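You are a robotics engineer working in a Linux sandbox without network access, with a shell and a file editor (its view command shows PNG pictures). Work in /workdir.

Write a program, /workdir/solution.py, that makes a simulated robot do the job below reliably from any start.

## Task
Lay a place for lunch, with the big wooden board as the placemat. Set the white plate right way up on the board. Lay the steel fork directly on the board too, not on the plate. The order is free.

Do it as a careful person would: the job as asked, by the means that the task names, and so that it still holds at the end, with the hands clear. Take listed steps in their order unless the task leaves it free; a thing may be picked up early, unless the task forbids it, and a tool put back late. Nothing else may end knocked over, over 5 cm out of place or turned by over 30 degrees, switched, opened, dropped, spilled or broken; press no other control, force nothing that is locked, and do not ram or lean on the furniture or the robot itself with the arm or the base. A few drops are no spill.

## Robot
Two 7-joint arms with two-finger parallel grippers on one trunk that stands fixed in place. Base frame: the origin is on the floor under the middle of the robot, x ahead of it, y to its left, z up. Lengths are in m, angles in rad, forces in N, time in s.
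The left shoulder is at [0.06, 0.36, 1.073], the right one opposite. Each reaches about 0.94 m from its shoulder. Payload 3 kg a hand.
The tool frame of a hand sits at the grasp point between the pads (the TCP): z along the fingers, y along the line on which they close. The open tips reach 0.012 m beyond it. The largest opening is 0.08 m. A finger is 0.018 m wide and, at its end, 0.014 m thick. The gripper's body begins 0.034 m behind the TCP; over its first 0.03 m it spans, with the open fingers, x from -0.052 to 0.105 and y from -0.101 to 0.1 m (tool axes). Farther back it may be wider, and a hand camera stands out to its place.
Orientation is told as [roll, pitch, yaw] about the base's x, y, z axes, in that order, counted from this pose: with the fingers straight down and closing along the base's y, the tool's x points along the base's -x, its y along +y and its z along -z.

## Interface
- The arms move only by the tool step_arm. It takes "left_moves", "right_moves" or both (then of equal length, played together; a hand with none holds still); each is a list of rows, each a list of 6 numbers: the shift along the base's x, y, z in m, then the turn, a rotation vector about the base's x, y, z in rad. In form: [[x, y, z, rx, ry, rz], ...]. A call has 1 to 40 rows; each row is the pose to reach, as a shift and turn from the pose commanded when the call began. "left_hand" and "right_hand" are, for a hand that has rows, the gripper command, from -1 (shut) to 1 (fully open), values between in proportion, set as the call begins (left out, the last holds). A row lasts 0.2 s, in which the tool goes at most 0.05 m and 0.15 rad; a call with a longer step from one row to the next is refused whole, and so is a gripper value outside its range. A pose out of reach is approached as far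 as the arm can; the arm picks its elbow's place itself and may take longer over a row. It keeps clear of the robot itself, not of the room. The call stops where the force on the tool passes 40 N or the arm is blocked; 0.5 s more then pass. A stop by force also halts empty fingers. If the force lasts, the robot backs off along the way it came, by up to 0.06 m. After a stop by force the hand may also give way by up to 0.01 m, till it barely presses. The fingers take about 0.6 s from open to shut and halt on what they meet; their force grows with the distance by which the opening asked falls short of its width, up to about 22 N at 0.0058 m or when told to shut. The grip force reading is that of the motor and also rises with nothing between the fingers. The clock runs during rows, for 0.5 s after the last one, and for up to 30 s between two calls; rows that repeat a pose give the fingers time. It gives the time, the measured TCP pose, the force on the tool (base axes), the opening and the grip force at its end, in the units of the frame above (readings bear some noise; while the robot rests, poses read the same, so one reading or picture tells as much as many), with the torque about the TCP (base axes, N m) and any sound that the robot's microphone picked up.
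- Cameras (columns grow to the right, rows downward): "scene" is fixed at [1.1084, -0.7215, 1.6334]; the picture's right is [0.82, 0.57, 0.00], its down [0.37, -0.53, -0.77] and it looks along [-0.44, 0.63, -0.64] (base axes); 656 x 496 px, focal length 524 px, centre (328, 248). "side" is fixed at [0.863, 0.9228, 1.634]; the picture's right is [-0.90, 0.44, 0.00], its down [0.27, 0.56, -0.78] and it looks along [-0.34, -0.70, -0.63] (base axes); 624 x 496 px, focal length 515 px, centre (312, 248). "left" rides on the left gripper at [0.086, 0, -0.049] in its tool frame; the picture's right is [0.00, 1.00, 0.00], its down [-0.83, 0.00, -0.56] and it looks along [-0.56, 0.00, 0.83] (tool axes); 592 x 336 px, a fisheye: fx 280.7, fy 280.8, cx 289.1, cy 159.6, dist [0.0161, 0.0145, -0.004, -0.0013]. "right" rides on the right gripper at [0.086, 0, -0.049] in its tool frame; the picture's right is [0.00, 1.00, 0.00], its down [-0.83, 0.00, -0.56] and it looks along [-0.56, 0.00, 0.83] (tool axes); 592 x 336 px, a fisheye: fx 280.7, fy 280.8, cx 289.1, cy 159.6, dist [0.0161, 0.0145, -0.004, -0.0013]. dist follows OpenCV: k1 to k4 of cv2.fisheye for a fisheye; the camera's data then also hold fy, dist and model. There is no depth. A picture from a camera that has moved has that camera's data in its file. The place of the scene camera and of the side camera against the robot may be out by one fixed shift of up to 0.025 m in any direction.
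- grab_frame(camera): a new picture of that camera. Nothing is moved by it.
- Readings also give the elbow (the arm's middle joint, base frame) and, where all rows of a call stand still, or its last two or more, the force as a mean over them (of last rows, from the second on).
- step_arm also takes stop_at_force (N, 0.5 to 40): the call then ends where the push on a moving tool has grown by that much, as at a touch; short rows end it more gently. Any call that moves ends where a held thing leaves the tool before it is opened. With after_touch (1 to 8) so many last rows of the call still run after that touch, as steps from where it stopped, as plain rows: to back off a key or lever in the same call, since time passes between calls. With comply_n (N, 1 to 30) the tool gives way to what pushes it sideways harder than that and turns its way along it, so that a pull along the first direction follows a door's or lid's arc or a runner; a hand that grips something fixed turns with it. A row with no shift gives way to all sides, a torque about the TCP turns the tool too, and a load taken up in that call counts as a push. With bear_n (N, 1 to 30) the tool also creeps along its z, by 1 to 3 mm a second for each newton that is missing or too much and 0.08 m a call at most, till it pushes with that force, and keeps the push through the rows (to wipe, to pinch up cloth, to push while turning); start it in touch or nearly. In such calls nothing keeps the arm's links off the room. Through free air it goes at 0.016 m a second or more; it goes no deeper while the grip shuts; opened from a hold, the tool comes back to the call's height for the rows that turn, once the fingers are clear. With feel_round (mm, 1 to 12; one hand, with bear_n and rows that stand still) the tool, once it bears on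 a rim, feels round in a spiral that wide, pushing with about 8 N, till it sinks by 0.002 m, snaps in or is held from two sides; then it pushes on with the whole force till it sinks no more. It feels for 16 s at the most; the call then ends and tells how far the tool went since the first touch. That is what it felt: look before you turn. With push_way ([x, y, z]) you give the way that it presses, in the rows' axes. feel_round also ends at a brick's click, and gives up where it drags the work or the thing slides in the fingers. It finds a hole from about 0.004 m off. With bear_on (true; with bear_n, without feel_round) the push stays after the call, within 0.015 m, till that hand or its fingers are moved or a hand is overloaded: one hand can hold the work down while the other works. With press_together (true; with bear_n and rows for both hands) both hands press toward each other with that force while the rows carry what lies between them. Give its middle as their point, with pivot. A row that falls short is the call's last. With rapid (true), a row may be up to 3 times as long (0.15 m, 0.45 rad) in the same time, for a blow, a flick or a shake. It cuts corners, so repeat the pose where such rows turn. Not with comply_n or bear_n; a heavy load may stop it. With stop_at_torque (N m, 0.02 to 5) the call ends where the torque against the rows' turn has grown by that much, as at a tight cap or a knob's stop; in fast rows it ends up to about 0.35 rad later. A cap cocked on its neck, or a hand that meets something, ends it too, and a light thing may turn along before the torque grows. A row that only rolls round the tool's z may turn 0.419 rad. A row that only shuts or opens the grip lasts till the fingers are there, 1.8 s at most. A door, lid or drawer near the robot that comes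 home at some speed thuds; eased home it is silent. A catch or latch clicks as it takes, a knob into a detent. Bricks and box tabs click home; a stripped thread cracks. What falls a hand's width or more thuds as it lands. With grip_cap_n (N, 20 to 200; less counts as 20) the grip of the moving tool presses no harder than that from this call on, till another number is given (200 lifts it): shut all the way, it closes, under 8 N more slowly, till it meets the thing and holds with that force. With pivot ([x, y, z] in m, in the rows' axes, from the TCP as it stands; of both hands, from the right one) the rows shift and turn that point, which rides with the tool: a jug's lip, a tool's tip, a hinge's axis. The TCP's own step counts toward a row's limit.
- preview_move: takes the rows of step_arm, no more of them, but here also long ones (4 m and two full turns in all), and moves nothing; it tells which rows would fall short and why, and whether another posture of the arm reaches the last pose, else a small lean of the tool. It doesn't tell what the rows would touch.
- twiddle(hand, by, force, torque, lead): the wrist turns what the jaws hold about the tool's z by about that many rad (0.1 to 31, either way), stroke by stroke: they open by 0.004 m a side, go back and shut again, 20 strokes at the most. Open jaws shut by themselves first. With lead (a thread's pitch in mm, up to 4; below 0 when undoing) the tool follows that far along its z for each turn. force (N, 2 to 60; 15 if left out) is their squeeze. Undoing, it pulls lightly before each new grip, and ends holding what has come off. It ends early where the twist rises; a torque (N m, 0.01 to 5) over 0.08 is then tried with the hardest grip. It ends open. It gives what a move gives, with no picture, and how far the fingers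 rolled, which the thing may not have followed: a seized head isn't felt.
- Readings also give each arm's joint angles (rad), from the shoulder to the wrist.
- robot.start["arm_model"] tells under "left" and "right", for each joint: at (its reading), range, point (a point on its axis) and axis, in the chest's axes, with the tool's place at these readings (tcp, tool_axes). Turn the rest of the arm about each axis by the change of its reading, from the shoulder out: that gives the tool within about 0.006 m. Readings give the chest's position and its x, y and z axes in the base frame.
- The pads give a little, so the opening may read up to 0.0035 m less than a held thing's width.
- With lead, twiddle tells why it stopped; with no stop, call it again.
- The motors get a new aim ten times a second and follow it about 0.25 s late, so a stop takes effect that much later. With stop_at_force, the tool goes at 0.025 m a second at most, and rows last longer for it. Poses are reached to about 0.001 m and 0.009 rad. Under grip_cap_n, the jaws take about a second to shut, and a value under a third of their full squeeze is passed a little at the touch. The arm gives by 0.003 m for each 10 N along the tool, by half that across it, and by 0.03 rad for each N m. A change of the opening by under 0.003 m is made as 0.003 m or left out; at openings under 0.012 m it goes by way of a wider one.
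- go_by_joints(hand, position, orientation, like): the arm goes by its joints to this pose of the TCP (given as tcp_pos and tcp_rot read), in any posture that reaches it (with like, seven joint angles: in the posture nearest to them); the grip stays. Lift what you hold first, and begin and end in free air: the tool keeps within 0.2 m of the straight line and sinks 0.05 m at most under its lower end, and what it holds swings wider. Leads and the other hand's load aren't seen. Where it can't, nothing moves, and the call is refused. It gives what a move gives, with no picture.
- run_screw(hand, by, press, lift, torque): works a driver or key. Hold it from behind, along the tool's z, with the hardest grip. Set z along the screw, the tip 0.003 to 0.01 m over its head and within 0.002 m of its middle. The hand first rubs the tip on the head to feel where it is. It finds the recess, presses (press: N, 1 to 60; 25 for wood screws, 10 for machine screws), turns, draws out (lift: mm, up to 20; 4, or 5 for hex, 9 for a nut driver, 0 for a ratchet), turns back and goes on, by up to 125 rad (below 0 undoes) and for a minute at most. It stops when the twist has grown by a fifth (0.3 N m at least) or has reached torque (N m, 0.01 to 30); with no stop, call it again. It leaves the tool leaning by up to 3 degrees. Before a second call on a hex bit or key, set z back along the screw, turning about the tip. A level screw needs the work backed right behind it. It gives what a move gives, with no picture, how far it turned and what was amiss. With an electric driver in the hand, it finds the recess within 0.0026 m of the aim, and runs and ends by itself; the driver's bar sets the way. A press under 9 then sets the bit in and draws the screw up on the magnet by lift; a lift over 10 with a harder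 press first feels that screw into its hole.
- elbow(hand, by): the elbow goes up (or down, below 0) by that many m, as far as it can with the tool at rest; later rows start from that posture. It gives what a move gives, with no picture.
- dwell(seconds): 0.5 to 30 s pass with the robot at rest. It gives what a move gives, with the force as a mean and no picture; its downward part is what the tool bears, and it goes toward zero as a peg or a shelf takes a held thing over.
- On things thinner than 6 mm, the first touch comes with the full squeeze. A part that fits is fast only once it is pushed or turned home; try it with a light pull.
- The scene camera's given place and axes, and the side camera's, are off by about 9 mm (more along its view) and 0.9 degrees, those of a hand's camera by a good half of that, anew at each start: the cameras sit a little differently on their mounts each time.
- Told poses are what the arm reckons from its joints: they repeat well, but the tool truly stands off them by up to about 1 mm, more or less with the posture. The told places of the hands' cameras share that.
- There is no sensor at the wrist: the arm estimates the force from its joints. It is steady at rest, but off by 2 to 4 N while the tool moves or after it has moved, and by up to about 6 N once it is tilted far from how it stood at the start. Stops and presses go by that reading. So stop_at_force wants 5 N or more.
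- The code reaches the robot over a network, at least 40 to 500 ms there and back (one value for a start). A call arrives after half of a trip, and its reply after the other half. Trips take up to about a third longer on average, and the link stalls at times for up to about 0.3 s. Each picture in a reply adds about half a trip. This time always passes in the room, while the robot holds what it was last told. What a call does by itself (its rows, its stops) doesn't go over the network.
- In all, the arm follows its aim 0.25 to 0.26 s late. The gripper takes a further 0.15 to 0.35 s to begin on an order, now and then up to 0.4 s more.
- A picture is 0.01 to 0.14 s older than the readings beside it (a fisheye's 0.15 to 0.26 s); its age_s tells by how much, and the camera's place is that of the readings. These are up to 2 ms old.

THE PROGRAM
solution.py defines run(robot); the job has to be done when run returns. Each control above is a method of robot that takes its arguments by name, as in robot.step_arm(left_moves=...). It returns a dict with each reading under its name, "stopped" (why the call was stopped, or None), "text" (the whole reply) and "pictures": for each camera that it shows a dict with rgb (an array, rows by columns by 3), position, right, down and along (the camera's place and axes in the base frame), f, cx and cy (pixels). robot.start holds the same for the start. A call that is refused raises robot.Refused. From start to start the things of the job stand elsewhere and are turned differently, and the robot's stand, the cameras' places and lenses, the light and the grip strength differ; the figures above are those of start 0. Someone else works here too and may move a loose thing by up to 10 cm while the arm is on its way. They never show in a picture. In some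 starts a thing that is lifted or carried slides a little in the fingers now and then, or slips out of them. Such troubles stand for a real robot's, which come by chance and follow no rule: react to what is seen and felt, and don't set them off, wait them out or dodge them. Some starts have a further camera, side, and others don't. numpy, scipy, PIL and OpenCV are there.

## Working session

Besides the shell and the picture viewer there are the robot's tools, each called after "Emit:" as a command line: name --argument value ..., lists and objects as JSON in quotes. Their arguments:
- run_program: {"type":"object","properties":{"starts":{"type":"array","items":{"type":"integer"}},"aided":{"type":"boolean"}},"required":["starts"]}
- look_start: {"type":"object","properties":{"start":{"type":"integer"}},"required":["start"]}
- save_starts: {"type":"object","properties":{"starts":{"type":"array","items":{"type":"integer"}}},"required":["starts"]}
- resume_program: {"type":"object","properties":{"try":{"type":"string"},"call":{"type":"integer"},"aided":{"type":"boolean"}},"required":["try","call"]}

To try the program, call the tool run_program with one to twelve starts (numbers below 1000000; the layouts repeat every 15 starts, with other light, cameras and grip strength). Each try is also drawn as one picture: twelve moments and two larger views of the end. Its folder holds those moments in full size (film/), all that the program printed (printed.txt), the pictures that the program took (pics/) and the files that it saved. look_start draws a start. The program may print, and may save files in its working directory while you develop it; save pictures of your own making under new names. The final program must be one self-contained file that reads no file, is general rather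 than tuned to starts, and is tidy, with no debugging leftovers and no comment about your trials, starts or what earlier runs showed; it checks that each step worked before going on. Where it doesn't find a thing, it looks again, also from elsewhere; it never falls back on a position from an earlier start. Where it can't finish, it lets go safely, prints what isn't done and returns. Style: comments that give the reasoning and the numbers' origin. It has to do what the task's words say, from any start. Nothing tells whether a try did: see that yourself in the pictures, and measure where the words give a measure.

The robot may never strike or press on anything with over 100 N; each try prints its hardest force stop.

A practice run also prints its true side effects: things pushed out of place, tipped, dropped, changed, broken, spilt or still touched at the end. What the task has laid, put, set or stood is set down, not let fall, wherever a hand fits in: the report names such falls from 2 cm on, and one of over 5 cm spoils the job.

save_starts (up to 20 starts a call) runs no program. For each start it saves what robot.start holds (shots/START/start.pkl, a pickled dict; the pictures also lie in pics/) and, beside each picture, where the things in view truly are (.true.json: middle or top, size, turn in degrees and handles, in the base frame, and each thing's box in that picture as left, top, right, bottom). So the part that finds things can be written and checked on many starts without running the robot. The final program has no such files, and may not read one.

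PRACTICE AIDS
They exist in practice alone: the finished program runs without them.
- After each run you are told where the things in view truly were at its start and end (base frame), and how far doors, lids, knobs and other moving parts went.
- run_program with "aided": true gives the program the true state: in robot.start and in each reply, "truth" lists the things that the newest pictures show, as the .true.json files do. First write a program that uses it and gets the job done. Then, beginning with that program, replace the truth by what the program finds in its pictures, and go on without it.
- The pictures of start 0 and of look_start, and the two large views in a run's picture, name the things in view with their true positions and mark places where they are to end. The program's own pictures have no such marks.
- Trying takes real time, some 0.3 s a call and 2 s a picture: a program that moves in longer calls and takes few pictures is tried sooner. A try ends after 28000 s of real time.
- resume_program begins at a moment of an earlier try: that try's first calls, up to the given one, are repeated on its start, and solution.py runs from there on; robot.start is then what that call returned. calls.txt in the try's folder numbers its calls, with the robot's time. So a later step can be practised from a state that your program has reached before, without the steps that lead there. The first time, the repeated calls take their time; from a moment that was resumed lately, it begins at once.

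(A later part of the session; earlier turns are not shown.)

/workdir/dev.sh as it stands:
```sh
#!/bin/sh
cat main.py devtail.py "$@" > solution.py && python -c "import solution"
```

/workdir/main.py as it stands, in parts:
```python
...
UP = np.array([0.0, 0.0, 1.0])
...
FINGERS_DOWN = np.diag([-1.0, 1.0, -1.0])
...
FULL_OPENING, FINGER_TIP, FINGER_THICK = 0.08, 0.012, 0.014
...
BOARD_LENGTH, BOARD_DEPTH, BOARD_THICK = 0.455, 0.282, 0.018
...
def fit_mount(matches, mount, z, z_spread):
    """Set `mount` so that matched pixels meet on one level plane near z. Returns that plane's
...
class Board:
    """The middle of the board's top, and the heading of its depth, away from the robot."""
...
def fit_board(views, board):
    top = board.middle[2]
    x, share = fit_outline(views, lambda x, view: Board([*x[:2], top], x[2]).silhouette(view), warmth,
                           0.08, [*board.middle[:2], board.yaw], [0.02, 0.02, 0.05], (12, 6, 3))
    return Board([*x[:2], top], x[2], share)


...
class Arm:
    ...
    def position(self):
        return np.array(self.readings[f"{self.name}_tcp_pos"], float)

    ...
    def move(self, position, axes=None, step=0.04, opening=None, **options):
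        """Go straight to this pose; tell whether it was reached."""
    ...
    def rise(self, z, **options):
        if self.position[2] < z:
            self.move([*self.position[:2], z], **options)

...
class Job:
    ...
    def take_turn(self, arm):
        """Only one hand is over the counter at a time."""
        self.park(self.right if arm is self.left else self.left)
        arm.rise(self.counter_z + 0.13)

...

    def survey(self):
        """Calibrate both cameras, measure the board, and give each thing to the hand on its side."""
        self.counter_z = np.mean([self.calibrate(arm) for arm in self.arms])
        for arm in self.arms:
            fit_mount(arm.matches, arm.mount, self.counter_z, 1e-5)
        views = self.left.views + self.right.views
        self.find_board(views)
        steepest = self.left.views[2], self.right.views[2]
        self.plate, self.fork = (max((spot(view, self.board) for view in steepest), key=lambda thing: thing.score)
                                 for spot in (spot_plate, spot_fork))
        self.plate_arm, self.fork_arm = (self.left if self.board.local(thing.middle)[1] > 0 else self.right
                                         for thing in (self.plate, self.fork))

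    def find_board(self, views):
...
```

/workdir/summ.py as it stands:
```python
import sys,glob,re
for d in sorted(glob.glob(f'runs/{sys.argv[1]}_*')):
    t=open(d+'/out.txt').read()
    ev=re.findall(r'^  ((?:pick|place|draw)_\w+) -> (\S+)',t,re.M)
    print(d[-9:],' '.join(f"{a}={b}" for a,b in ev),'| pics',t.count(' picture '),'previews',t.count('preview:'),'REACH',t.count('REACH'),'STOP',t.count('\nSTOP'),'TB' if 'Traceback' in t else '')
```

```bash
cd /workdir && for d in runs/011_*; do echo $d; grep -m6 fit_mount $d/out.txt | sed -n '2p;4p' | cut -c1-140; grep -m1 spot_board $d/out.txt; grep -m3 fit_plate $d/out.txt; done; ls; ls runs | head -50
```

```text
runs/011_start207
  fit_mount -> (np.float64(0.9154919505036905), 418) 3 pairs [ 0.0016 -0.0018  0.0042 -0.0019 -0.0014  0.0044]
  fit_mount -> (np.float64(0.9188616289270337), 605) 3 pairs [ 0.0005  0.0054  0.0062 -0.0053  0.0043 -0.0061]
  spot_board -> Board([ 0.7164 -0.0854  0.9352] 0.004 s=0.73) 
  fit_plate -> Plate([0.7697 0.3525 0.9987] [0.    0.002] s=0.93) 
  fit_plate -> Plate([0.7669 0.3503 0.9938] [-0.018 -0.031] s=0.58) 
  fit_plate -> Plate([0.7694 0.3527 0.9986] [-0.     0.003] s=0.92) 
runs/011_start208
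  fit_mount -> (np.float64(0.9086888209874364), 477) 3 pairs [-0.0034  0.0014  0.0027 -0.006   0.0001  0.0018]
  fit_mount -> (np.float64(0.9185749185051675), 682) 3 pairs [-0.0016  0.0017  0.0072 -0.0029  0.005  -0.0161]
  spot_board -> Board([ 0.668  -0.085   0.9316] 0.002 s=0.86) 
  fit_plate -> Plate([0.7205 0.3502 0.9955] [ 0.001 -0.001] s=0.96) 
  fit_plate -> Plate([0.719  0.3487 0.9926] [-0.014 -0.025] s=0.77) 
  fit_plate -> Plate([0.7176 0.3511 0.9925] [-0.014 -0.025] s=0.58) 
runs/011_start209
  fit_mount -> (np.float64(0.912498104428343), 415) 3 pairs [-0.0041 -0.0006  0.0023 -0.005  -0.0008  0.0052]
  fit_mount -> (np.float64(0.9065730879343834), 585) 3 pairs [-0.0036  0.0022  0.0014  0.0005  0.002   0.0004]
  spot_board -> Board([ 0.7667 -0.0852  0.9275] 0.003 s=0.77) 
  fit_plate -> Plate([0.8194 0.3505 0.9926] [-0.015 -0.005] s=0.89) 
  fit_plate -> Plate([0.8194 0.3503 0.9928] [-0.01  -0.004] s=0.94) 
  fit_plate -> Plate([0.8184 0.3494 0.9933] [-0.009 -0.004] s=0.95) 
runs/011_start210
  fit_mount -> (np.float64(0.9011146212310337), 387) 3 pairs [-0.0017 -0.001  -0.0061  0.0024  0.005  -0.0089]
  fit_mount -> (np.float64(0.9121512411548324), 711) 3 pairs [-0.0023  0.0074  0.0025 -0.0099 -0.008  -0.0069]
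  spot_board -> Board([ 0.7708 -0.0347  0.9246] -0.004 s=0.94) 
  fit_plate -> Plate([0.8221 0.399  0.9891] [0.002 0.005] s=0.90) 
  fit_plate -> Plate([0.8228 0.4003 0.992 ] [0.01  0.002] s=0.74) 
  fit_plate -> Plate([0.8222 0.3987 0.9892] [0.002 0.006] s=0.90) 
runs/011_start211
  fit_mount -> (np.float64(0.9062219755693673), 601) 3 pairs [ 0.0014 -0.0042 -0.0037 -0.0063  0.0042 -0.0062]
  fit_mount -> (np.float64(0.9206252140943335), 576) 3 pairs [ 0.0009  0.0019  0.0047 -0.0047 -0.0054 -0.009 ]
  spot_board -> Board([ 0.6675 -0.1334  0.9314] 0.004 s=0.79) 
  fit_plate -> Plate([0.7209 0.301  0.9954] [-0.003  0.005] s=0.92) 
  fit_plate -> Plate([0.7196 0.2998 0.9925] [-0.008 -0.022] s=0.78) 
  fit_plate -> Plate([0.7175 0.3011 0.9928] [-0.008 -0.022] s=0.56) 
runs/011_start212
  fit_mount -> (np.float64(0.9068992460653476), 439) 3 pairs [-0.      0.     -0.0029 -0.0012 -0.0092 -0.0114]
  fit_mount -> (np.float64(0.9181499745079588), 651) 3 pairs [ 0.0049  0.002   0.0048 -0.0011  0.0023 -0.0098]
  spot_board -> Board([ 0.718  -0.0852  0.9305] -0.0 s=0.90) 
  fit_plate -> Plate([0.7701 0.3495 0.9947] [0.002 0.001] s=0.94) 
  fit_plate -> Plate([0.7692 0.3488 0.9925] [-0.005 -0.016] s=0.87) 
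  fit_plate -> Plate([0.7663 0.3507 0.9931] [-0.005 -0.017] s=0.64) 
runs/011_start213
  fit_mount -> (np.float64(0.9090000756776574), 373) 3 pairs [ 0.0035  0.0005 -0.0017  0.0021  0.0003 -0.0064]
  fit_mount -> (np.float64(0.907918037998092), 738) 3 pairs [-0.0016  0.0069 -0.0005 -0.004   0.0049  0.0099]
  spot_board -> Board([ 0.7192 -0.085   0.9265] -0.004 s=0.88) 
  fit_plate -> Plate([0.7708 0.3478 0.9917] [-0.002  0.   ] s=0.96) 
  fit_plate -> Plate([0.7709 0.3485 0.9925] [-0.002 -0.002] s=0.97) 
  fit_plate -> Plate([0.7696 0.3505 0.9937] [-0.002 -0.002] s=0.99) 
runs/011_start214
  fit_mount -> (np.float64(0.9149094599224927), 386) 3 pairs [-0.0012 -0.002  -0.0015  0.0053  0.0101 -0.0029]
  fit_mount -> (np.float64(0.9139515365843184), 674) 3 pairs [ 0.0008 -0.0025  0.0064 -0.0015 -0.0023 -0.0129]
  spot_board -> Board([ 0.7169 -0.0836  0.9324] 0.001 s=0.76) 
  fit_plate -> Plate([0.7703 0.3512 0.9962] [-0.003 -0.003] s=0.94) 
  fit_plate -> Plate([0.769  0.3501 0.9932] [-0.014 -0.023] s=0.74) 
  fit_plate -> Plate([0.7703 0.3513 0.996 ] [-0.003 -0.003] s=0.94) 
data.py
dev.sh
devtail.py
geo.py
kin.py
lib0.py
main.py
mont.py
pics
runs
see1.py
see2.py
shots
solution.py
start0
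summ.py
t1.py
t10.py
t11.py
t2.py
t3.py
t4.py
t5.py
t6.py
t7.py
t8.py
t9.py
tmp
002_start2
003_start2
004_start100
004_start101
004_start102
004_start103
004_start104
004_start105
005_start106
005_start107
005_start108
005_start109
005_start110
005_start111
005_start112
005_start113
005_start114
005_start115
005_start116
005_start117
006_start200
007_start200
008_start201
008_start202
008_start203
008_start204
008_start205
008_start206
009_start201
010_start200
011_start207
011_start208
011_start209
011_start210
011_start211
011_start212
011_start213
011_start214
```

```bash
cd /workdir && cat data.py mont.py; cat runs/011_start207/pics/*left*.json | head -40; ls runs/011_start207/pics | head -30
```

```text
import pickle,glob,numpy as np
from lib0 import *
def logs(pat='runs/00[45]_*'):
    for d in sorted(glob.glob(pat)):
        yield d.split('/')[1], pickle.load(open(d+'/log.pkl','rb'))
def T(e,name):
    for t in e['truth'] or []:
        if t['name']==name: return t
def pose(e,h):
    s=e['state']; return np.array(s[h+'_tcp_pos']), Rot.from_euler('xyz', s[h+'_tcp_rot']).as_matrix() @ R0
def views(L,M,tags,mounts):
    return [M.View(e['cam'],e['pic'],mounts[e['cam']],e['state'].get(e['cam']+'_grip_width')) for t in tags for e in [x for x in L if x['tag']==t][:1]]
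import cv2, numpy as np, sys
def mont(ims, cols, out, scale=1.0, labels=None):
    ims=[cv2.imread(i) if isinstance(i,str) else i for i in ims]
    if scale!=1: ims=[cv2.resize(i,None,fx=scale,fy=scale,interpolation=cv2.INTER_AREA if scale<1 else cv2.INTER_CUBIC) for i in ims]
    h=max(i.shape[0] for i in ims); w=max(i.shape[1] for i in ims)
    rows=(len(ims)+cols-1)//cols
    M=np.zeros((rows*h,cols*w,3),np.uint8)
    for k,i in enumerate(ims):
        if i.ndim==2: i=cv2.cvtColor(i,cv2.COLOR_GRAY2BGR)
        r,c=divmod(k,cols); M[r*h:r*h+i.shape[0],c*w:c*w+i.shape[1]]=i
        if labels: cv2.putText(M,str(labels[k]),(c*w+4,r*h+16),0,0.55,(0,255,255),2)
    cv2.imwrite(out,M)
if __name__=='__main__':
    mont(sys.argv[4:],int(sys.argv[2]),sys.argv[1],float(sys.argv[3]),labels=[a.split('/')[-1][:14] if 'shots' not in a else a.split('/')[1] for a in sys.argv[4:]])
{"position": [0.313, 0.6065, 1.2211], "right": [-0.0018, 1.0, -0.001], "down": [0.8272, 0.002, 0.5619], "along": [0.5619, 0.0002, -0.8272], "f": 280.7, "cx": 289.1, "cy": 159.6, "fy": 280.8, "dist": [0.0161, 0.0145, -0.004, -0.0013], "model": "fisheye", "age_s": 0.211}{"position": [0.5846, 0.2191, 1.2691], "right": [0.2012, 0.9795, 0.0016], "down": [0.8585, -0.177, 0.4814], "along": [0.4718, -0.0955, -0.8765], "f": 280.7, "cx": 289.1, "cy": 159.6, "fy": 280.8, "dist": [0.0161, 0.0145, -0.004, -0.0013], "model": "fisheye", "age_s": 0.2}{"position": [0.6942, 0.316, 1.2241], "right": [-0.9275, 0.3245, -0.1855], "down": [0.2739, 0.9278, 0.2531], "along": [0.2542, 0.1839, -0.9495], "f": 280.7, "cx": 289.1, "cy": 159.6, "fy": 280.8, "dist": [0.0161, 0.0145, -0.004, -0.0013], "model": "fisheye", "age_s": 0.199}{"position": [0.7553, 0.4801, 1.2328], "right": [0.9301, 0.3672, 0.0025], "down": [0.3593, -0.9116, 0.1995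], "along": [0.0755, -0.1847, -0.9799], "f": 280.7, "cx": 289.1, "cy": 159.6, "fy": 280.8, "dist": [0.0161, 0.0145, -0.004, -0.0013], "model": "fisheye", "age_s": 0.226}{"position": [0.7163, 0.4831, 1.2111], "right": [0.9318, 0.363, 0.0004], "down": [0.2999, -0.7705, 0.5625], "along": [0.2045, -0.5241, -0.8268], "f": 280.7, "cx": 289.1, "cy": 159.6, "fy": 280.8, "dist": [0.0161, 0.0145, -0.004, -0.0013], "model": "fisheye", "age_s": 0.223}{"position": [0.575, 0.3807, 1.1495], "right": [0.4518, 0.135, 0.8818], "down": [-0.2288, -0.9379, 0.2609], "along": [0.8623, -0.3196, -0.3928], "f": 280.7, "cx": 289.1, "cy": 159.6, "fy": 280.8, "dist": [0.0161, 0.0145, -0.004, -0.0013], "model": "fisheye", "age_s": 0.227}{"position": [0.7156, 0.4874, 1.2142], "right": [0.9311, 0.3646, 0.004], "down": [0.2997, -0.7713, 0.5615], "along": [0.2078, -0.5216, -0.8275], "f": 280.7, "cx": 289.1, "cy": 159.6, "fy": 280.8, "dist": [0.0161, 0.0145, -0.004, -0.0013], "model": "fisheye", "age_s": 0.205}{"position": [0.5745, 0.3818, 1.1491], "right": [0.4472, 0.1409, 0.8833], "down": [-0.2243, -0.9383, 0.2633], "along": [0.8659, -0.3159, -0.388], "f": 280.7, "cx": 289.1, "cy": 159.6, "fy": 280.8, "dist": [0.0161, 0.0145, -0.004, -0.0013], "model": "fisheye", "age_s": 0.208}{"position": [0.7162, 0.4877, 1.2133], "right": [0.9316, 0.3633, 0.0031], "down": [0.298, -0.7691, 0.5654], "along": [0.2078, -0.5258, -0.8248], "f": 280.7, "cx": 289.1, "cy": 159.6, "fy": 280.8, "dist": [0.0161, 0.0145, -0.004, -0.0013], "model": "fisheye", "age_s": 0.199}{"position": [0.576, 0.3825, 1.1498], "right": [0.4508, 0.1386, 0.8818], "down": [-0.2286, -0.937, 0.2641], "along": [0.8629, -0.3206, -0.3906], "f": 280.7, "cx": 289.1, "cy": 159.6, "fy": 280.8, "dist": [0.0161, 0.0145, -0.004, -0.0013], "model": "fisheye", "age_s":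 0.214}{"position": [0.716, 0.4873, 1.2142], "right": [0.9311, 0.3646, 0.005], "down": [0.2988, -0.7708, 0.5626], "along": [0.209, -0.5224, -0.8267], "f": 280.7, "cx": 289.1, "cy": 159.6, "fy": 280.8, "dist": [0.0161, 0.0145, -0.004, -0.0013], "model": "fisheye", "age_s": 0.198}{"position": [0.5749, 0.3823, 1.1495], "right": [0.4527, 0.1441, 0.88], "down": [-0.2269, -0.9357, 0.27], "along": [0.8623, -0.3219, -0.3909], "f": 280.7, "cx": 289.1, "cy": 159.6, "fy": 280.8, "dist": [0.0161, 0.0145, -0.004, -0.0013], "model": "fisheye", "age_s": 0.217}{"position": [0.7174, 0.4868, 1.2142], "right": [0.9341, 0.357, 0.0019], "down": [0.2939, -0.772, 0.5635], "along": [0.2026, -0.5258, -0.8262], "f": 280.7, "cx": 289.1, "cy": 159.6, "fy": 280.8, "dist": [0.0161, 0.0145, -0.004, -0.0013], "model": "fisheye", "age_s": 0.201}{"position": [0.5756, 0.3813, 1.1494], "right": [0.4532, 0.1377, 0.8807], "down": [-0.2295, -0.9366, 0.2645], "along": [0.8614, -0.322, -0.3928], "f": 280.7, "cx": 289.1, "cy": 159.6, "fy": 280.8, "dist": [0.0161, 0.0145, -0.004, -0.0013], "model": "fisheye", "age_s": 0.213}{"position": [0.7167, 0.4874, 1.2143], "right": [0.9308, 0.3656, 0.0018], "down": [0.3021, -0.772, 0.5593], "along": [0.2058, -0.52, -0.829], "f": 280.7, "cx": 289.1, "cy": 159.6, "fy": 280.8, "dist": [0.0161, 0.0145, -0.004, -0.0013], "model": "fisheye", "age_s": 0.227}{"position": [0.5754, 0.3819, 1.15], "right": [0.4527, 0.1393, 0.8807], "down": [-0.2288, -0.9365, 0.2657], "along": [0.8618, -0.3219, -0.3921], "f": 280.7, "cx": 289.1, "cy": 159.6, "fy": 280.8, "dist": [0.0161, 0.0145, -0.004, -0.0013], "model": "fisheye", "age_s": 0.215}{"position": [0.7165, 0.4875, 1.2144], "right": [0.9306, 0.3662, 0.0008], "down": [0.3027, -0.7706, 0.5608], "along": [0.2059, -0.5216, -0.8279], "f": 280.7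, "cx": 289.1, "cy": 159.6, "fy": 280.8, "dist": [0.0161, 0.0145, -0.004, -0.0013], "model": "fisheye", "age_s": 0.21}000_left.json
000_left.png
000_right.json
000_right.png
000_scene.json
000_scene.png
000_side.json
000_side.png
004_left.json
004_left.png
010_left.json
010_left.png
017_left.json
017_left.png
023_right.json
023_right.png
029_right.json
029_right.png
035_right.json
035_right.png
043_left.json
043_left.png
048_left.json
048_left.png
054_left.json
054_left.png
059_left.json
059_left.png
065_left.json
065_left.png
```

```bash
cd /workdir && python - <<'E'
s=open('main.py').read()
s=s.replace('''        views = self.left.views + self.right.views
        self.find_board(views)
        steepest''','''        views = self.left.views + self.right.views
        self.find_board(views)
        self.feel_height(self.left)
        self.board = fit_board(views, Board([*self.board.middle[:2], self.counter_z + BOARD_THICK], self.board.yaw))
        steepest''')
s=s.replace('''    def survey(self):''','''    def feel_height(self, arm):
        """Pictures leave the counter's height open by some 5 mm, as a camera that sits low on its
        mount sees the same as one over a high counter. A light touch on the bare board settles it."""
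        self.take_turn(arm)
        expected = self.board.middle + FINGER_TIP * UP
        if arm.move(expected + 0.025 * UP, FINGERS_DOWN, opening=0.02):
            arm.move(expected - 0.025 * UP, step=0.004, stop_at_force=9)
            if arm.readings["stopped"] is not None:
                self.counter_z = arm.position[2] - FINGER_TIP - BOARD_THICK
        for hand in self.arms:
            fit_mount(hand.matches, hand.mount, self.counter_z, 1e-5)
        arm.rise(self.counter_z + 0.16)

    def survey(self):''')
open('main.py','w').write(s)
E
./dev.sh; grep -h touch_down runs/011*/out.txt; grep -h "as was asked" runs/011_start209/out.txt | cut -c1-200
```

```text
  touch_down -> True due 0.9524 at 0.9496
  touch_down -> True due 0.9215 at 0.9221
  touch_down -> True due 0.9420 at 0.9420
  touch_down -> True due 0.9495 at 0.9485
  touch_down -> True due 0.9186 at 0.9223
  touch_down -> True due 0.9428 at 0.9424
  touch_down -> True due 0.9554 at 0.9508
  touch_down -> True due 0.9245 at 0.9225
  touch_down -> True due 0.9427 at 0.9429
  touch_down -> True due 0.9513 at 0.9486
  touch_down -> True due 0.9205 at 0.9217
  touch_down -> True due 0.9423 at 0.9424
```

Emit:
run_program --starts '[215,216,217,218,219,220,221,222,223,224,225,226]'

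```text
start 215: the program ran to its end; ended at 156 s after 99 calls; force stops 0; side effects: none; picture: runs/012_start215/film.png
truly, at the start (base frame, m): side plate middle [0.72, 0.4, 0.982], turned 180.0 degrees; large chopping board middle [0.67, -0.035, 0.919], turned -90.0 degrees; fork middle [0.65, -0.467, 0.921], turned 138.0 degrees; cereal bowl middle [0.72, 0.4, 0.944], turned 180.0 degrees
truly, at the end (base frame, m): side plate middle [0.639, -0.004, 0.938], turned 164.0 degrees; large chopping board middle [0.67, -0.035, 0.919], turned -90.0 degrees; fork middle [0.658, -0.183, 0.939], turned 1.0 degrees; cereal bowl middle [0.72, 0.399, 0.944], turned -179.0 degrees
truly, parts that move: toaster browning dial turns from 0 (shut) to 250 (open) degrees: 100 at the start, 100 to 100 on the way, 100 at the end; shallow drawer slides from 0 (shut) to 370 (open) mm: 0 at the start, 0 to 0 on the way, 0 at the end; toaster lever slides from 0 (shut) to 76 (open) mm: -0 at the start, -0 to -0 on the way, -0 at the end; toaster cancel button slides from 0 (shut) to 2 (open) mm: -0 at the start, -0 to -0 on the way, -0 at the end; dial turns from 0 (shut) to 355 (open) degrees: 0 at the start, 0 to 0 on the way, 0 at the end; kettle switch turns from 0 (shut) to 14 (open) degrees: 0 at the start, 0 to 0 on the way, 0 at the end
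Done: the plate and the fork lie on the board.

start 216: the program ran to its end; ended at 162 s after 99 calls; force stops 0; side effects: none; picture: runs/012_start216/film.png
truly, at the start (base frame, m): side plate middle [0.77, 0.35, 0.982], turned -180.0 degrees; large chopping board middle [0.72, -0.085, 0.919], turned -90.0 degrees; fork middle [0.829, -0.563, 0.921], turned 0.0 degrees; cereal bowl middle [0.77, 0.35, 0.944], turned -180.0 degrees
truly, at the end (base frame, m): side plate middle [0.69, -0.053, 0.938], turned 163.0 degrees; large chopping board middle [0.72, -0.085, 0.919], turned -90.0 degrees; fork middle [0.713, -0.231, 0.939], turned -1.0 degrees; cereal bowl middle [0.77, 0.35, 0.944], turned -180.0 degrees
truly, parts that move: toaster browning dial turns from 0 (shut) to 250 (open) degrees: 100 at the start, 100 to 100 on the way, 100 at the end; toaster cancel button slides from 0 (shut) to 2 (open) mm: -0 at the start, -0 to -0 on the way, -0 at the end; toaster lever slides from 0 (shut) to 76 (open) mm: -0 at the start, -0 to -0 on the way, -0 at the end; dial turns from 0 (shut) to 355 (open) degrees: 0 at the start, 0 to 0 on the way, 0 at the end; kettle switch turns from 0 (shut) to 14 (open) degrees: 0 at the start, 0 to 0 on the way, 0 at the end; shallow drawer slides from 0 (shut) to 370 (open) mm: 0 at the start, 0 to 0 on the way, 0 at the end
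Done: the plate and the fork lie on the board.

start 217: the program ran to its end; ended at 171 s after 98 calls; force stops 0; side effects: none; picture: runs/012_start217/film.png
truly, at the start (base frame, m): side plate middle [0.72, 0.35, 0.982], turned 180.0 degrees; large chopping board middle [0.67, -0.085, 0.919], turned -90.0 degrees; fork middle [0.751, -0.53, 0.921], turned 125.0 degrees; cereal bowl middle [0.72, 0.35, 0.944], turned 180.0 degrees; dial middle [0.9, -0.45, 0.958], turned to 0.0 degrees (shut 0.0, open 355.0); shallow drawer middle [0.791, 0.085, 0.775], slid to 0.0 (shut 0.0, open 0.37); kitchen timer middle [0.9, -0.45, 0.927], turned -90.0 degrees
truly, at the end (base frame, m): side plate middle [0.64, -0.054, 0.938], turned 164.0 degrees; large chopping board middle [0.67, -0.085, 0.919], turned -90.0 degrees; fork middle [0.667, -0.233, 0.939], turned -1.0 degrees; cereal bowl middle [0.72, 0.35, 0.944], turned 180.0 degrees
truly, parts that move: dial turns from 0 (shut) to 355 (open) degrees: 0 at the start, 0 to 0 on the way, 0 at the end; shallow drawer slides from 0 (shut) to 370 (open) mm: 0 at the start, 0 to 0 on the way, 0 at the end; toaster browning dial turns from 0 (shut) to 250 (open) degrees: 100 at the start, 100 to 100 on the way, 100 at the end; toaster cancel button slides from 0 (shut) to 2 (open) mm: -0 at the start, -0 to -0 on the way, -0 at the end; toaster lever slides from 0 (shut) to 76 (open) mm: -0 at the start, -0 to -0 on the way, -0 at the end; kettle switch turns from 0 (shut) to 14 (open) degrees: 0 at the start, 0 to 0 on the way, 0 at the end
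Done: the plate and the fork lie on the board.

start 218: the program ran to its end; ended at 180 s after 113 calls; force stops 0; side effects: none; picture: runs/012_start218/film.png
truly, at the start (base frame, m): side plate middle [0.77, 0.4, 0.982], turned 180.0 degrees; large chopping board middle [0.72, -0.035, 0.919], turned -90.0 degrees; fork middle [0.84, -0.374, 0.921], turned -125.0 degrees; cereal bowl middle [0.77, 0.4, 0.944], turned 180.0 degrees
truly, at the end (base frame, m): side plate middle [0.688, -0.002, 0.938], turned 163.0 degrees; large chopping board middle [0.72, -0.035, 0.919], turned -90.0 degrees; fork middle [0.726, -0.182, 0.939], turned -1.0 degrees; cereal bowl middle [0.77, 0.4, 0.944], turned 180.0 degrees
truly, parts that move: toaster browning dial turns from 0 (shut) to 250 (open) degrees: 100 at the start, 100 to 100 on the way, 100 at the end; toaster cancel button slides from 0 (shut) to 2 (open) mm: -0 at the start, -0 to -0 on the way, -0 at the end; toaster lever slides from 0 (shut) to 76 (open) mm: -0 at the start, -0 to -0 on the way, -0 at the end; dial turns from 0 (shut) to 355 (open) degrees: 0 at the start, 0 to 0 on the way, 0 at the end; kettle switch turns from 0 (shut) to 14 (open) degrees: 0 at the start, 0 to 0 on the way, 0 at the end; shallow drawer slides from 0 (shut) to 370 (open) mm: 0 at the start, 0 to 0 on the way, 0 at the end
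Done: the plate and the fork lie on the board.

start 219: the program ran to its end; ended at 195 s after 112 calls; force stops 0; side effects: none; picture: runs/012_start219/film.png
truly, at the start (base frame, m): side plate middle [0.82, 0.35, 0.982], turned -180.0 degrees; large chopping board middle [0.77, -0.085, 0.919], turned -90.0 degrees; fork middle [0.781, -0.505, 0.921], turned 143.0 degrees
truly, at the end (base frame, m): side plate middle [0.736, -0.052, 0.938], turned 164.0 degrees; large chopping board middle [0.77, -0.085, 0.919], turned -90.0 degrees; fork middle [0.76, -0.233, 0.939], turned 0.0 degrees; cereal bowl middle [0.82, 0.35, 0.944], turned -180.0 degrees
truly, parts that move: toaster browning dial turns from 0 (shut) to 250 (open) degrees: 100 at the start, 100 to 100 on the way, 100 at the end; toaster cancel button slides from 0 (shut) to 2 (open) mm: -0 at the start, -0 to -0 on the way, -0 at the end; toaster lever slides from 0 (shut) to 76 (open) mm: -0 at the start, -0 to -0 on the way, -0 at the end; dial turns from 0 (shut) to 355 (open) degrees: 0 at the start, 0 to 0 on the way, 0 at the end; kettle switch turns from 0 (shut) to 14 (open) degrees: 0 at the start, 0 to 0 on the way, 0 at the end; shallow drawer slides from 0 (shut) to 370 (open) mm: 0 at the start, 0 to 0 on the way, 0 at the end; food cupboard door turns from 0 (shut) to 98 (open) degrees: 0 at the start, 0 to 0 on the way, 0 at the end
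Done: the plate and the fork lie on the board.

start 220: the program ran to its end; ended at 196 s after 142 calls; force stops 0; side effects: none; picture: runs/012_start220/film.png
truly, at the start (base frame, m): side plate middle [0.77, 0.4, 0.982], turned -180.0 degrees; large chopping board middle [0.72, -0.035, 0.919], turned -90.0 degrees; fork middle [0.776, -0.392, 0.921], turned -1.0 degrees; cereal bowl middle [0.77, 0.4, 0.944], turned -180.0 degrees; dial middle [0.95, -0.4, 0.958], turned to 0.0 degrees (shut 0.0, open 355.0)
truly, at the end (base frame, m): side plate middle [0.692, -0.004, 0.938], turned 162.0 degrees; large chopping board middle [0.72, -0.035, 0.919], turned -90.0 degrees; fork middle [0.716, -0.182, 0.939], turned -1.0 degrees; cereal bowl middle [0.77, 0.4, 0.944], turned -180.0 degrees
truly, parts that move: dial turns from 0 (shut) to 355 (open) degrees: 0 at the start, 0 to 0 on the way, 0 at the end; toaster browning dial turns from 0 (shut) to 250 (open) degrees: 100 at the start, 100 to 100 on the way, 100 at the end; toaster cancel button slides from 0 (shut) to 2 (open) mm: -0 at the start, -0 to -0 on the way, -0 at the end; toaster lever slides from 0 (shut) to 76 (open) mm: -0 at the start, -0 to -0 on the way, -0 at the end; kettle switch turns from 0 (shut) to 14 (open) degrees: 0 at the start, 0 to 0 on the way, 0 at the end; shallow drawer slides from 0 (shut) to 370 (open) mm: 0 at the start, 0 to 0 on the way, 0 at the end
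Done: the plate and the fork lie on the board.

start 221: the program ran to its end; ended at 187 s after 97 calls; force stops 0; side effects: none; picture: runs/012_start221/film.png
truly, at the start (base frame, m): side plate middle [0.77, 0.4, 0.982], turned 180.0 degrees; large chopping board middle [0.72, -0.035, 0.919], turned -90.0 degrees; fork middle [0.763, -0.508, 0.921], turned -46.0 degrees; cereal bowl middle [0.77, 0.4, 0.944], turned 180.0 degrees; shallow drawer middle [0.841, 0.135, 0.775], slid to 0.0 (shut 0.0, open 0.37)
truly, at the end (base frame, m): side plate middle [0.69, -0.005, 0.938], turned 163.0 degrees; large chopping board middle [0.72, -0.035, 0.919], turned -90.0 degrees; fork middle [0.717, -0.183, 0.939], turned 1.0 degrees; cereal bowl middle [0.77, 0.4, 0.944], turned 180.0 degrees
truly, parts that move: shallow drawer slides from 0 (shut) to 370 (open) mm: 0 at the start, 0 to 0 on the way, 0 at the end; toaster browning dial turns from 0 (shut) to 250 (open) degrees: 100 at the start, 100 to 100 on the way, 100 at the end; toaster cancel button slides from 0 (shut) to 2 (open) mm: -0 at the start, -0 to -0 on the way, -0 at the end; toaster lever slides from 0 (shut) to 76 (open) mm: -0 at the start, -0 to -0 on the way, -0 at the end; dial turns from 0 (shut) to 355 (open) degrees: 0 at the start, 0 to 0 on the way, 0 at the end; kettle switch turns from 0 (shut) to 14 (open) degrees: 0 at the start, 0 to 0 on the way, 0 at the end
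Done: the plate and the fork lie on the board.

start 222: the program ran to its end; ended at 230 s after 126 calls; force stops 0; side effects: none; picture: runs/012_start222/film.png
truly, at the start (base frame, m): side plate middle [0.77, 0.35, 0.982], turned -180.0 degrees; large chopping board middle [0.72, -0.085, 0.919], turned -90.0 degrees; fork middle [0.779, -0.52, 0.921], turned -114.0 degrees; cereal bowl middle [0.77, 0.35, 0.944], turned -180.0 degrees
truly, at the end (base frame, m): side plate middle [0.69, -0.051, 0.938], turned 163.0 degrees; large chopping board middle [0.72, -0.085, 0.919], turned -90.0 degrees; fork middle [0.727, -0.23, 0.939], turned -1.0 degrees; cereal bowl middle [0.77, 0.35, 0.944], turned -180.0 degrees
truly, parts that move: toaster browning dial turns from 0 (shut) to 250 (open) degrees: 100 at the start, 100 to 100 on the way, 100 at the end; toaster cancel button slides from 0 (shut) to 2 (open) mm: -0 at the start, -0 to -0 on the way, -0 at the end; toaster lever slides from 0 (shut) to 76 (open) mm: -0 at the start, -0 to -0 on the way, -0 at the end; dial turns from 0 (shut) to 355 (open) degrees: 0 at the start, 0 to 0 on the way, 0 at the end; kettle switch turns from 0 (shut) to 14 (open) degrees: 0 at the start, 0 to 0 on the way, 0 at the end; shallow drawer slides from 0 (shut) to 370 (open) mm: 0 at the start, 0 to 0 on the way, 0 at the end
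Done: the plate and the fork lie on the board.

start 223: the program ran to its end; ended at 171 s after 98 calls; force stops 0; side effects: none; picture: runs/012_start223/film.png
truly, at the start (base frame, m): side plate middle [0.72, 0.35, 0.982], turned -180.0 degrees; large chopping board middle [0.67, -0.085, 0.919], turned -90.0 degrees; fork middle [0.801, -0.547, 0.921], turned -80.0 degrees; cereal bowl middle [0.72, 0.35, 0.944], turned -180.0 degrees; dial middle [0.9, -0.45, 0.958], turned to 0.0 degrees (shut 0.0, open 355.0)
truly, at the end (base frame, m): side plate middle [0.64, -0.054, 0.938], turned 164.0 degrees; large chopping board middle [0.67, -0.085, 0.919], turned -90.0 degrees; fork middle [0.667, -0.231, 0.939], turned 0.0 degrees; cereal bowl middle [0.72, 0.35, 0.944], turned 180.0 degrees
truly, parts that move: dial turns from 0 (shut) to 355 (open) degrees: 0 at the start, 0 to 0 on the way, 0 at the end; toaster browning dial turns from 0 (shut) to 250 (open) degrees: 100 at the start, 100 to 100 on the way, 100 at the end; toaster cancel button slides from 0 (shut) to 2 (open) mm: -0 at the start, -0 to -0 on the way, -0 at the end; toaster lever slides from 0 (shut) to 76 (open) mm: -0 at the start, -0 to -0 on the way, -0 at the end; kettle switch turns from 0 (shut) to 14 (open) degrees: 0 at the start, 0 to 0 on the way, 0 at the end; shallow drawer slides from 0 (shut) to 370 (open) mm: 0 at the start, 0 to 0 on the way, 0 at the end
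Done: the plate and the fork lie on the board.

start 224: the program ran to its end; ended at 258 s after 165 calls; force stops 0; side effects: none; picture: runs/012_start224/film.png
truly, at the start (base frame, m): side plate middle [0.82, 0.35, 0.982], turned -180.0 degrees; large chopping board middle [0.77, -0.085, 0.919], turned -90.0 degrees; fork middle [0.706, -0.427, 0.921], turned 85.0 degrees; cereal bowl middle [0.82, 0.35, 0.944], turned -180.0 degrees
truly, at the end (base frame, m): side plate middle [0.737, -0.054, 0.938], turned 163.0 degrees; large chopping board middle [0.77, -0.085, 0.919], turned -90.0 degrees; fork middle [0.761, -0.231, 0.939], turned 2.0 degrees; cereal bowl middle [0.82, 0.35, 0.944], turned 180.0 degrees
truly, parts that move: toaster browning dial turns from 0 (shut) to 250 (open) degrees: 100 at the start, 100 to 100 on the way, 100 at the end; toaster cancel button slides from 0 (shut) to 2 (open) mm: -0 at the start, -0 to -0 on the way, -0 at the end; toaster lever slides from 0 (shut) to 76 (open) mm: -0 at the start, -0 to -0 on the way, -0 at the end; dial turns from 0 (shut) to 355 (open) degrees: 0 at the start, 0 to 0 on the way, 0 at the end; kettle switch turns from 0 (shut) to 14 (open) degrees: 0 at the start, 0 to 0 on the way, 0 at the end; shallow drawer slides from 0 (shut) to 370 (open) mm: 0 at the start, 0 to 0 on the way, 0 at the end; food cupboard door turns from 0 (shut) to 98 (open) degrees: 0 at the start, 0 to 0 on the way, 0 at the end
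Done: the plate and the fork lie on the board.

start 225: the program ran to its end; ended at 207 s after 139 calls; force stops 0; side effects: none; picture: runs/012_start225/film.png
truly, at the start (base frame, m): side plate middle [0.82, 0.4, 0.982], turned 180.0 degrees; large chopping board middle [0.77, -0.035, 0.919], turned -90.0 degrees; fork middle [0.782, -0.449, 0.921], turned -51.0 degrees; cereal bowl middle [0.82, 0.4, 0.944], turned 180.0 degrees
truly, at the end (base frame, m): side plate middle [0.737, -0.004, 0.938], turned 163.0 degrees; large chopping board middle [0.77, -0.035, 0.919], turned -90.0 degrees; fork middle [0.764, -0.183, 0.939], turned -1.0 degrees; cereal bowl middle [0.82, 0.4, 0.944], turned -180.0 degrees
truly, parts that move: toaster browning dial turns from 0 (shut) to 250 (open) degrees: 100 at the start, 100 to 100 on the way, 100 at the end; toaster cancel button slides from 0 (shut) to 2 (open) mm: -0 at the start, -0 to -0 on the way, -0 at the end; dial turns from 0 (shut) to 355 (open) degrees: 0 at the start, 0 to 0 on the way, 0 at the end; kettle switch turns from 0 (shut) to 14 (open) degrees: 0 at the start, 0 to 0 on the way, 0 at the end; toaster lever slides from 0 (shut) to 76 (open) mm: -0 at the start, -0 to -0 on the way, -0 at the end; shallow drawer slides from 0 (shut) to 370 (open) mm: 0 at the start, 0 to 0 on the way, 0 at the end
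Done: the plate and the fork lie on the board.

start 226: the program ran to its end; ended at 192 s after 114 calls; force stops 0; side effects: none; picture: runs/012_start226/film.png
truly, at the start (base frame, m): side plate middle [0.72, 0.3, 0.982], turned -180.0 degrees; large chopping board middle [0.67, -0.135, 0.919], turned -90.0 degrees; fork middle [0.774, -0.525, 0.921], turned -64.0 degrees; cereal bowl middle [0.72, 0.3, 0.944], turned -180.0 degrees; dial middle [0.9, -0.5, 0.958], turned to 0.0 degrees (shut 0.0, open 355.0); kitchen timer middle [0.9, -0.5, 0.927], turned -90.0 degrees
truly, at the end (base frame, m): side plate middle [0.643, -0.104, 0.938], turned 164.0 degrees; large chopping board middle [0.67, -0.135, 0.919], turned -90.0 degrees; fork middle [0.666, -0.285, 0.939], turned -1.0 degrees; cereal bowl middle [0.72, 0.3, 0.944], turned 180.0 degrees
truly, parts that move: dial turns from 0 (shut) to 355 (open) degrees: 0 at the start, 0 to 0 on the way, 0 at the end; toaster browning dial turns from 0 (shut) to 250 (open) degrees: 100 at the start, 100 to 100 on the way, 100 at the end; toaster cancel button slides from 0 (shut) to 2 (open) mm: -0 at the start, -0 to -0 on the way, -0 at the end; toaster lever slides from 0 (shut) to 76 (open) mm: -0 at the start, -0 to -0 on the way, -0 at the end; kettle switch turns from 0 (shut) to 14 (open) degrees: 0 at the start, 0 to 0 on the way, 0 at the end; shallow drawer slides from 0 (shut) to 370 (open) mm: 0 at the start, 0 to 0 on the way, 0 at the end
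Done: the plate and the fork lie on the board.
```

```bash
cd /workdir && cp main.py tmp/main_v3.py; python summ.py 012; grep -h "^STOP" runs/012*/out.txt | cut -c1-200; for d in runs/012*; do grep -m2 fit_board $d/out.txt | tail -1; done; grep -h touch_down runs/012*/out.txt | awk '{print $3,$5,$7}' | tr '\n' ';'
```

```text
_start215 pick_plate=True place_plate=True pick_fork=-0.027 place_fork=True | pics 16 previews 2 REACH 0 STOP 0 
_start216 pick_plate=True place_plate=True pick_fork=-0.027 place_fork=True | pics 16 previews 2 REACH 2 STOP 0 
_start217 pick_plate=True place_plate=True pick_fork=-0.027 place_fork=True | pics 16 previews 2 REACH 0 STOP 0 
_start218 pick_plate=False pick_plate=True place_plate=True pick_fork=-0.008 place_fork=True | pics 19 previews 3 REACH 0 STOP 0 
_start219 pick_plate=False pick_plate=True place_plate=True pick_fork=-0.027 place_fork=True | pics 19 previews 2 REACH 3 STOP 0 
_start220 pick_plate=True place_plate=True pick_fork=None pick_fork=-0.027 place_fork=False pick_fork=-0.027 place_fork=True | pics 25 previews 2 REACH 0 STOP 1 
_start221 pick_plate=True place_plate=True pick_fork=-0.027 place_fork=True | pics 16 previews 2 REACH 0 STOP 0 
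_start222 pick_plate=True place_plate=True pick_fork=-0.027 place_fork=False pick_fork=-0.027 place_fork=True | pics 22 previews 2 REACH 2 STOP 1 
_start223 pick_plate=True place_plate=True pick_fork=-0.027 place_fork=True | pics 16 previews 2 REACH 0 STOP 0 
_start224 pick_plate=True place_plate=True pick_fork=None pick_fork=-0.027 place_fork=False pick_fork=-0.027 place_fork=False pick_fork=-0.027 place_fork=True | pics 31 previews 2 REACH 3 STOP 2 
_start225 pick_plate=True place_plate=True pick_fork=None pick_fork=-0.027 place_fork=False pick_fork=-0.027 place_fork=True | pics 25 previews 2 REACH 3 STOP 1 
_start226 pick_plate=False pick_plate=True place_plate=True pick_fork=-0.045 place_fork=True | pics 20 previews 2 REACH 1 STOP 0 
STOP clock: 143.2; left_tcp_pos: [0.4995, 0.4198, 1.2114]; left_tcp_rot: [-0.002, -0.005, 0.003]; left_wrist_force: [1.0, -0.4, 0.4]; left_ft_torque: [0.06, 0.08, -0.2]; left_grip_width: 0.08; left_gr
STOP clock: 148.7; left_tcp_pos: [0.4999, 0.4201, 1.21]; left_tcp_rot: [-0.004, -0.005, 0.0]; left_wrist_force: [-0.7, -0.5, -0.2]; left_ft_torque: [-0.02, -0.03, 0.18]; left_grip_width: 0.0798; left_
STOP clock: 157.9; left_tcp_pos: [0.5001, 0.4198, 1.2119]; left_tcp_rot: [0.0, 0.002, 0.0]; left_wrist_force: [0.1, 1.5, -2.4]; left_ft_torque: [-0.19, -0.09, 0.04]; left_grip_width: 0.0799; left_gras
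STOP clock: 191.2; left_tcp_pos: [0.5002, 0.4197, 1.2119]; left_tcp_rot: [0.0, 0.002, 0.0]; left_wrist_force: [-0.8, 1.0, -2.8]; left_ft_torque: [-0.18, -0.25, 0.04]; left_grip_width: 0.0799; left_gra
STOP clock: 145.7; left_tcp_pos: [0.4997, 0.4195, 1.2063]; left_tcp_rot: [0.003, 0.0, 0.0]; left_wrist_force: [0.6, -0.4, 2.4]; left_ft_torque: [0.0, 0.1, 0.11]; left_grip_width: 0.0801; left_grasp_fo
  fit_board -> Board([ 0.6682 -0.0341  0.9283] -0.001 s=0.86) 
  fit_board -> Board([ 0.7186 -0.0836  0.9284] -0.0 s=0.90) 
  fit_board -> Board([ 0.6691 -0.0846  0.9281] 0.0 s=0.77) 
  fit_board -> Board([ 0.7196 -0.0339  0.9271] -0.001 s=0.80) 
  fit_board -> Board([ 0.7655 -0.0843  0.9299] 0.006 s=0.74) 
  fit_board -> Board([ 0.7193 -0.0355  0.9292] -0.001 s=0.83) 
  fit_board -> Board([ 0.7183 -0.0359  0.9282] -0.002 s=0.91) 
  fit_board -> Board([ 0.7194 -0.0842  0.9282] -0.002 s=0.79) 
  fit_board -> Board([ 0.6686 -0.0842  0.9294] -0.0 s=0.80) 
  fit_board -> Board([ 0.7663 -0.0844  0.9299] 0.002 s=0.83) 
  fit_board -> Board([ 0.7666 -0.034   0.9247] -0.002 s=0.86) 
  fit_board -> Board([ 0.6684 -0.1349  0.928 ] 0.0 s=0.80) 
True 0.9531 0.9487;True 0.9223 0.9225;True 0.9427 0.9428;True 0.9532 0.9522;True 0.9224 0.9221;True 0.9422 0.9422;True 0.9529 0.9484;True 0.9221 0.9232;True 0.9433 0.9429;True 0.9519 0.9480;True 0.9264 0.9275;True 0.9466 0.9463;True 0.9548 0.9541;True 0.9239 0.9220;True 0.9420 0.9421;True 0.9540 0.9514;True 0.9232 0.9224;True 0.9412 0.9402;True 0.9425 0.9425;True 0.9530 0.9485;True 0.9222 0.9218;True 0.9419 0.9414;True 0.9530 0.9492;True 0.9222 0.9224;True 0.9222 0.9222;True 0.9423 0.9423;True 0.9542 0.9527;True 0.9261 0.9251;True 0.9453 0.9450;True 0.9547 0.9521;True 0.9239 0.9225;True 0.9239 0.9224;True 0.9239 0.9225;True 0.9424 0.9425;True 0.9495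 0.9514;True 0.9187 0.9223;True 0.9187 0.9222;True 0.9423 0.9422;True 0.9528 0.9503;True 0.9220 0.9224;True 0.9422 0.9424;
```

```bash
cd /workdir && for s in 225 224 215; do grep -B8 -A3 -m1 "as was asked\|grown" runs/012_start$s/out.txt | cut -c1-190 | head -0; done; for s in 225 224 215; do awk '/spot_board/{f=1} f&&n<6{print; n++}' runs/012_start$s/out.txt | cut -c1-220; done; echo; for s in 218 219 226; do echo $s; grep -B9 -m1 "pick_plate -> False" runs/012_start$s/out.txt | cut -c1-150; done
```

```text
  spot_board -> Board([ 0.7666 -0.034   0.9247] -0.002 s=0.86) 
31 t=48 left [0.7612, -0.0255, 0.965] [0.0, 0.002, 0.0] w=0.0204 F=[-0.1, -0.5, 2.9]  G=0.0  REACH
  fit_mount -> (np.float64(0.906689540402072), 282) 3 pairs [-0.0041  0.0004 -0.0033 -0.0019 -0.0024  0.006 ]
  fit_mount -> (np.float64(0.9066896164471034), 681) 3 pairs [-0.0003  0.0017  0.0051 -0.0018  0.0063  0.0011]
32 t=48 left [0.7597, -0.0246, 0.9767] [0.0, 0.002, 0.0] w=0.0204 F=[0.9, -0.1, 3.4]  G=0.0  REACH
  fit_board -> Board([ 0.7666 -0.034   0.9247] -0.002 s=0.86) 
  spot_board -> Board([ 0.7664 -0.0844  0.9299] 0.002 s=0.83) 
31 t=47 right [0.5002, -0.4198, 1.212] [-0.003, 0.004, 0.002] w=0.0801 F=[-0.1, 1.0, 0.9]  G=0.0 
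32 t=51 left [0.7463, -0.0474, 0.9837] [-0.002, -0.002, 0.0] w=0.0198 F=[-0.6, 0.0, -0.9]  G=0.0  REACH
  fit_mount -> (np.float64(0.9118941268283074), 401) 3 pairs [ 0.002   0.001   0.0048 -0.0035  0.0037 -0.0003]
  fit_mount -> (np.float64(0.9118940550447362), 629) 3 pairs [-0.0001 -0.002  -0.0056  0.0022 -0.0042  0.0002]
33 t=53 left [0.7451, -0.0466, 0.993] [-0.002, -0.002, 0.0] w=0.0198 F=[1.0, 0.8, -1.4]  G=0.1  REACH
  spot_board -> Board([ 0.6696 -0.034   0.9253] -0.002 s=0.91) 
31 t=46 left [0.6698, -0.0343, 0.9625] [-0.004, 0.005, 0.0] w=0.02 F=[0.3, -1.2, -0.7]  G=0.1 
32 t=48 left [0.67, -0.0348, 0.9403] [-0.002, 0.0, 0.0] w=0.02 F=[0.2, -0.3, 0.3]  G=0.0 stopped in row 9 (left hand): the force on the tool changed 
  fit_mount -> (np.float64(0.910299939904268), 540) 3 pairs [ 0.0055 -0.0019 -0.0105 -0.0079  0.0017 -0.0043]
  fit_mount -> (np.float64(0.9102999948220312), 813) 3 pairs [ 0.0005 -0.0054  0.0012 -0.0092 -0.0012 -0.006 ]
33 t=50 left [0.6694, -0.0344, 1.0705] [0.003, 0.005, 0.0] w=0.02 F=[0.2, -0.1, -0.3]  G=0.2 

218
38 t=63 left [0.6268, 0.354, 1.1676] [1.084, -0.004, -1.276] w=0.0798 F=[1.5, 0.5, 1.9] [-0.108, -0.25, 0.035, 2.339, -1.674, 0.192, 0.22] G=0.1 
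39 t=64 left [0.6445, 0.3602, 1.1164] [1.082, -0.002, -1.267] w=0.0398 F=[0.3, 1.8, 2.1] [-0.094, -0.126, 0.033, 2.285, -1.962, 0.229, 0.522] G=0.1 
41 picture 7 left
  fit_mount -> (np.float64(0.909099855079955), 400) 5 pairs [ 0.001  -0.0056  0.0016  0.      0.0073  0.0043]
  fit_plate -> Plate([0.7718 0.3991 0.9904] [-0.002 -0.01 ] s=0.95) 
42 t=67 left [0.6485, 0.3603, 1.0042] [1.096, -0.005, -1.268] w=0.0398 F=[0.8, 2.1, 1.5] [-0.049, 0.07, 0.047, 2.299, -2.405, 0.403, 1.018] G=0.1 
44 picture 8 left
  fit_plate -> Plate([0.7678 0.4018 0.9915] [-0.002 -0.011] s=0.65) 
45 t=69 left [0.6476, 0.3611, 1.0043] [1.087, -0.005, -1.269] w=0.0398 F=[1.3, 2.0, 1.2] [-0.051, 0.068, 0.045, 2.299, -2.396, 0.391, 1.009] G=0.1 
  pick_plate -> False 
219
39 t=72 left [0.6755, 0.3047, 1.1706] [1.086, -0.005, -1.269] w=0.0801 F=[3.7, 3.4, -0.7] [-0.038, -0.11, 0.093, 2.192, -1.562, 0.305, 0.175] G=0.1 
40 t=74 left [0.6939, 0.3108, 1.12] [1.086, -0.005, -1.269] w=0.0399 F=[0.3, 4.9, 2.0] [-0.045, 0.005, 0.093, 2.147, -1.791, 0.314, 0.403] G=0.1 
42 picture 7 left
  fit_mount -> (np.float64(0.9119361841539781), 318) 6 pairs [ 0.0013 -0.0006  0.0028  0.0099 -0.0033 -0.0017]
  fit_plate -> Plate([0.8204 0.3493 0.9925] [-0.006 -0.015] s=0.91) 
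43 t=77 left [0.6961, 0.3109, 1.0063] [1.089, -0.01, -1.274] w=0.0399 F=[1.6, 4.2, 0.0] [-0.031, 0.19, 0.115, 2.15, -2.206, 0.426, 0.852] G=0.1 
45 picture 8 left
  fit_plate -> Plate([0.8176 0.3515 0.9937] [-0.006 -0.015] s=0.68) 
46 t=80 left [0.696, 0.3107, 1.0062] [1.098, -0.009, -1.274] w=0.0399 F=[0.7, 3.8, 0.3] [-0.031, 0.19, 0.117, 2.152, -2.218, 0.436, 0.862] G=0.0 
  pick_plate -> False 
226
  fit_mount -> (np.float64(0.9099999805129232), 578) 4 pairs [-0.005   0.0016  0.007  -0.0002 -0.003  -0.0001]
  fit_plate -> Plate([0.7184 0.3006 0.9921] [-0.01  -0.007] s=0.95) 
43 t=76 left [0.595, 0.2626, 1.007] [1.089, -0.014, -1.273] w=0.0396 F=[2.7, -1.0, 0.4] [0.281, -0.056, -0.052, 2.466, -2.108, 0.541, 0.88] G=0.1 
45 picture 8 left
  fit_plate -> Plate([0.7206 0.3011 0.9924] [-0.01  -0.007] s=0.84) 
46 t=81 left [0.6318, 0.274, 0.9853] [1.087, -0.014, -1.262] w=0.0396 F=[2.1, -0.5, 0.9] [0.26, 0.08, -0.07, 2.353, -2.176, 0.529, 0.941] G=0.1 
48 picture 9 left
  fit_plate -> Plate([0.7192 0.2999 0.9932] [-0.01  -0.007] s=0.60) 
49 t=84 left [0.5948, 0.2629, 1.0066] [1.086, -0.012, -1.271] w=0.0396 F=[2.4, -0.5, 0.8] [0.278, -0.056, -0.051, 2.466, -2.105, 0.539, 0.878] G=0.0 
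  pick_plate -> False 
```

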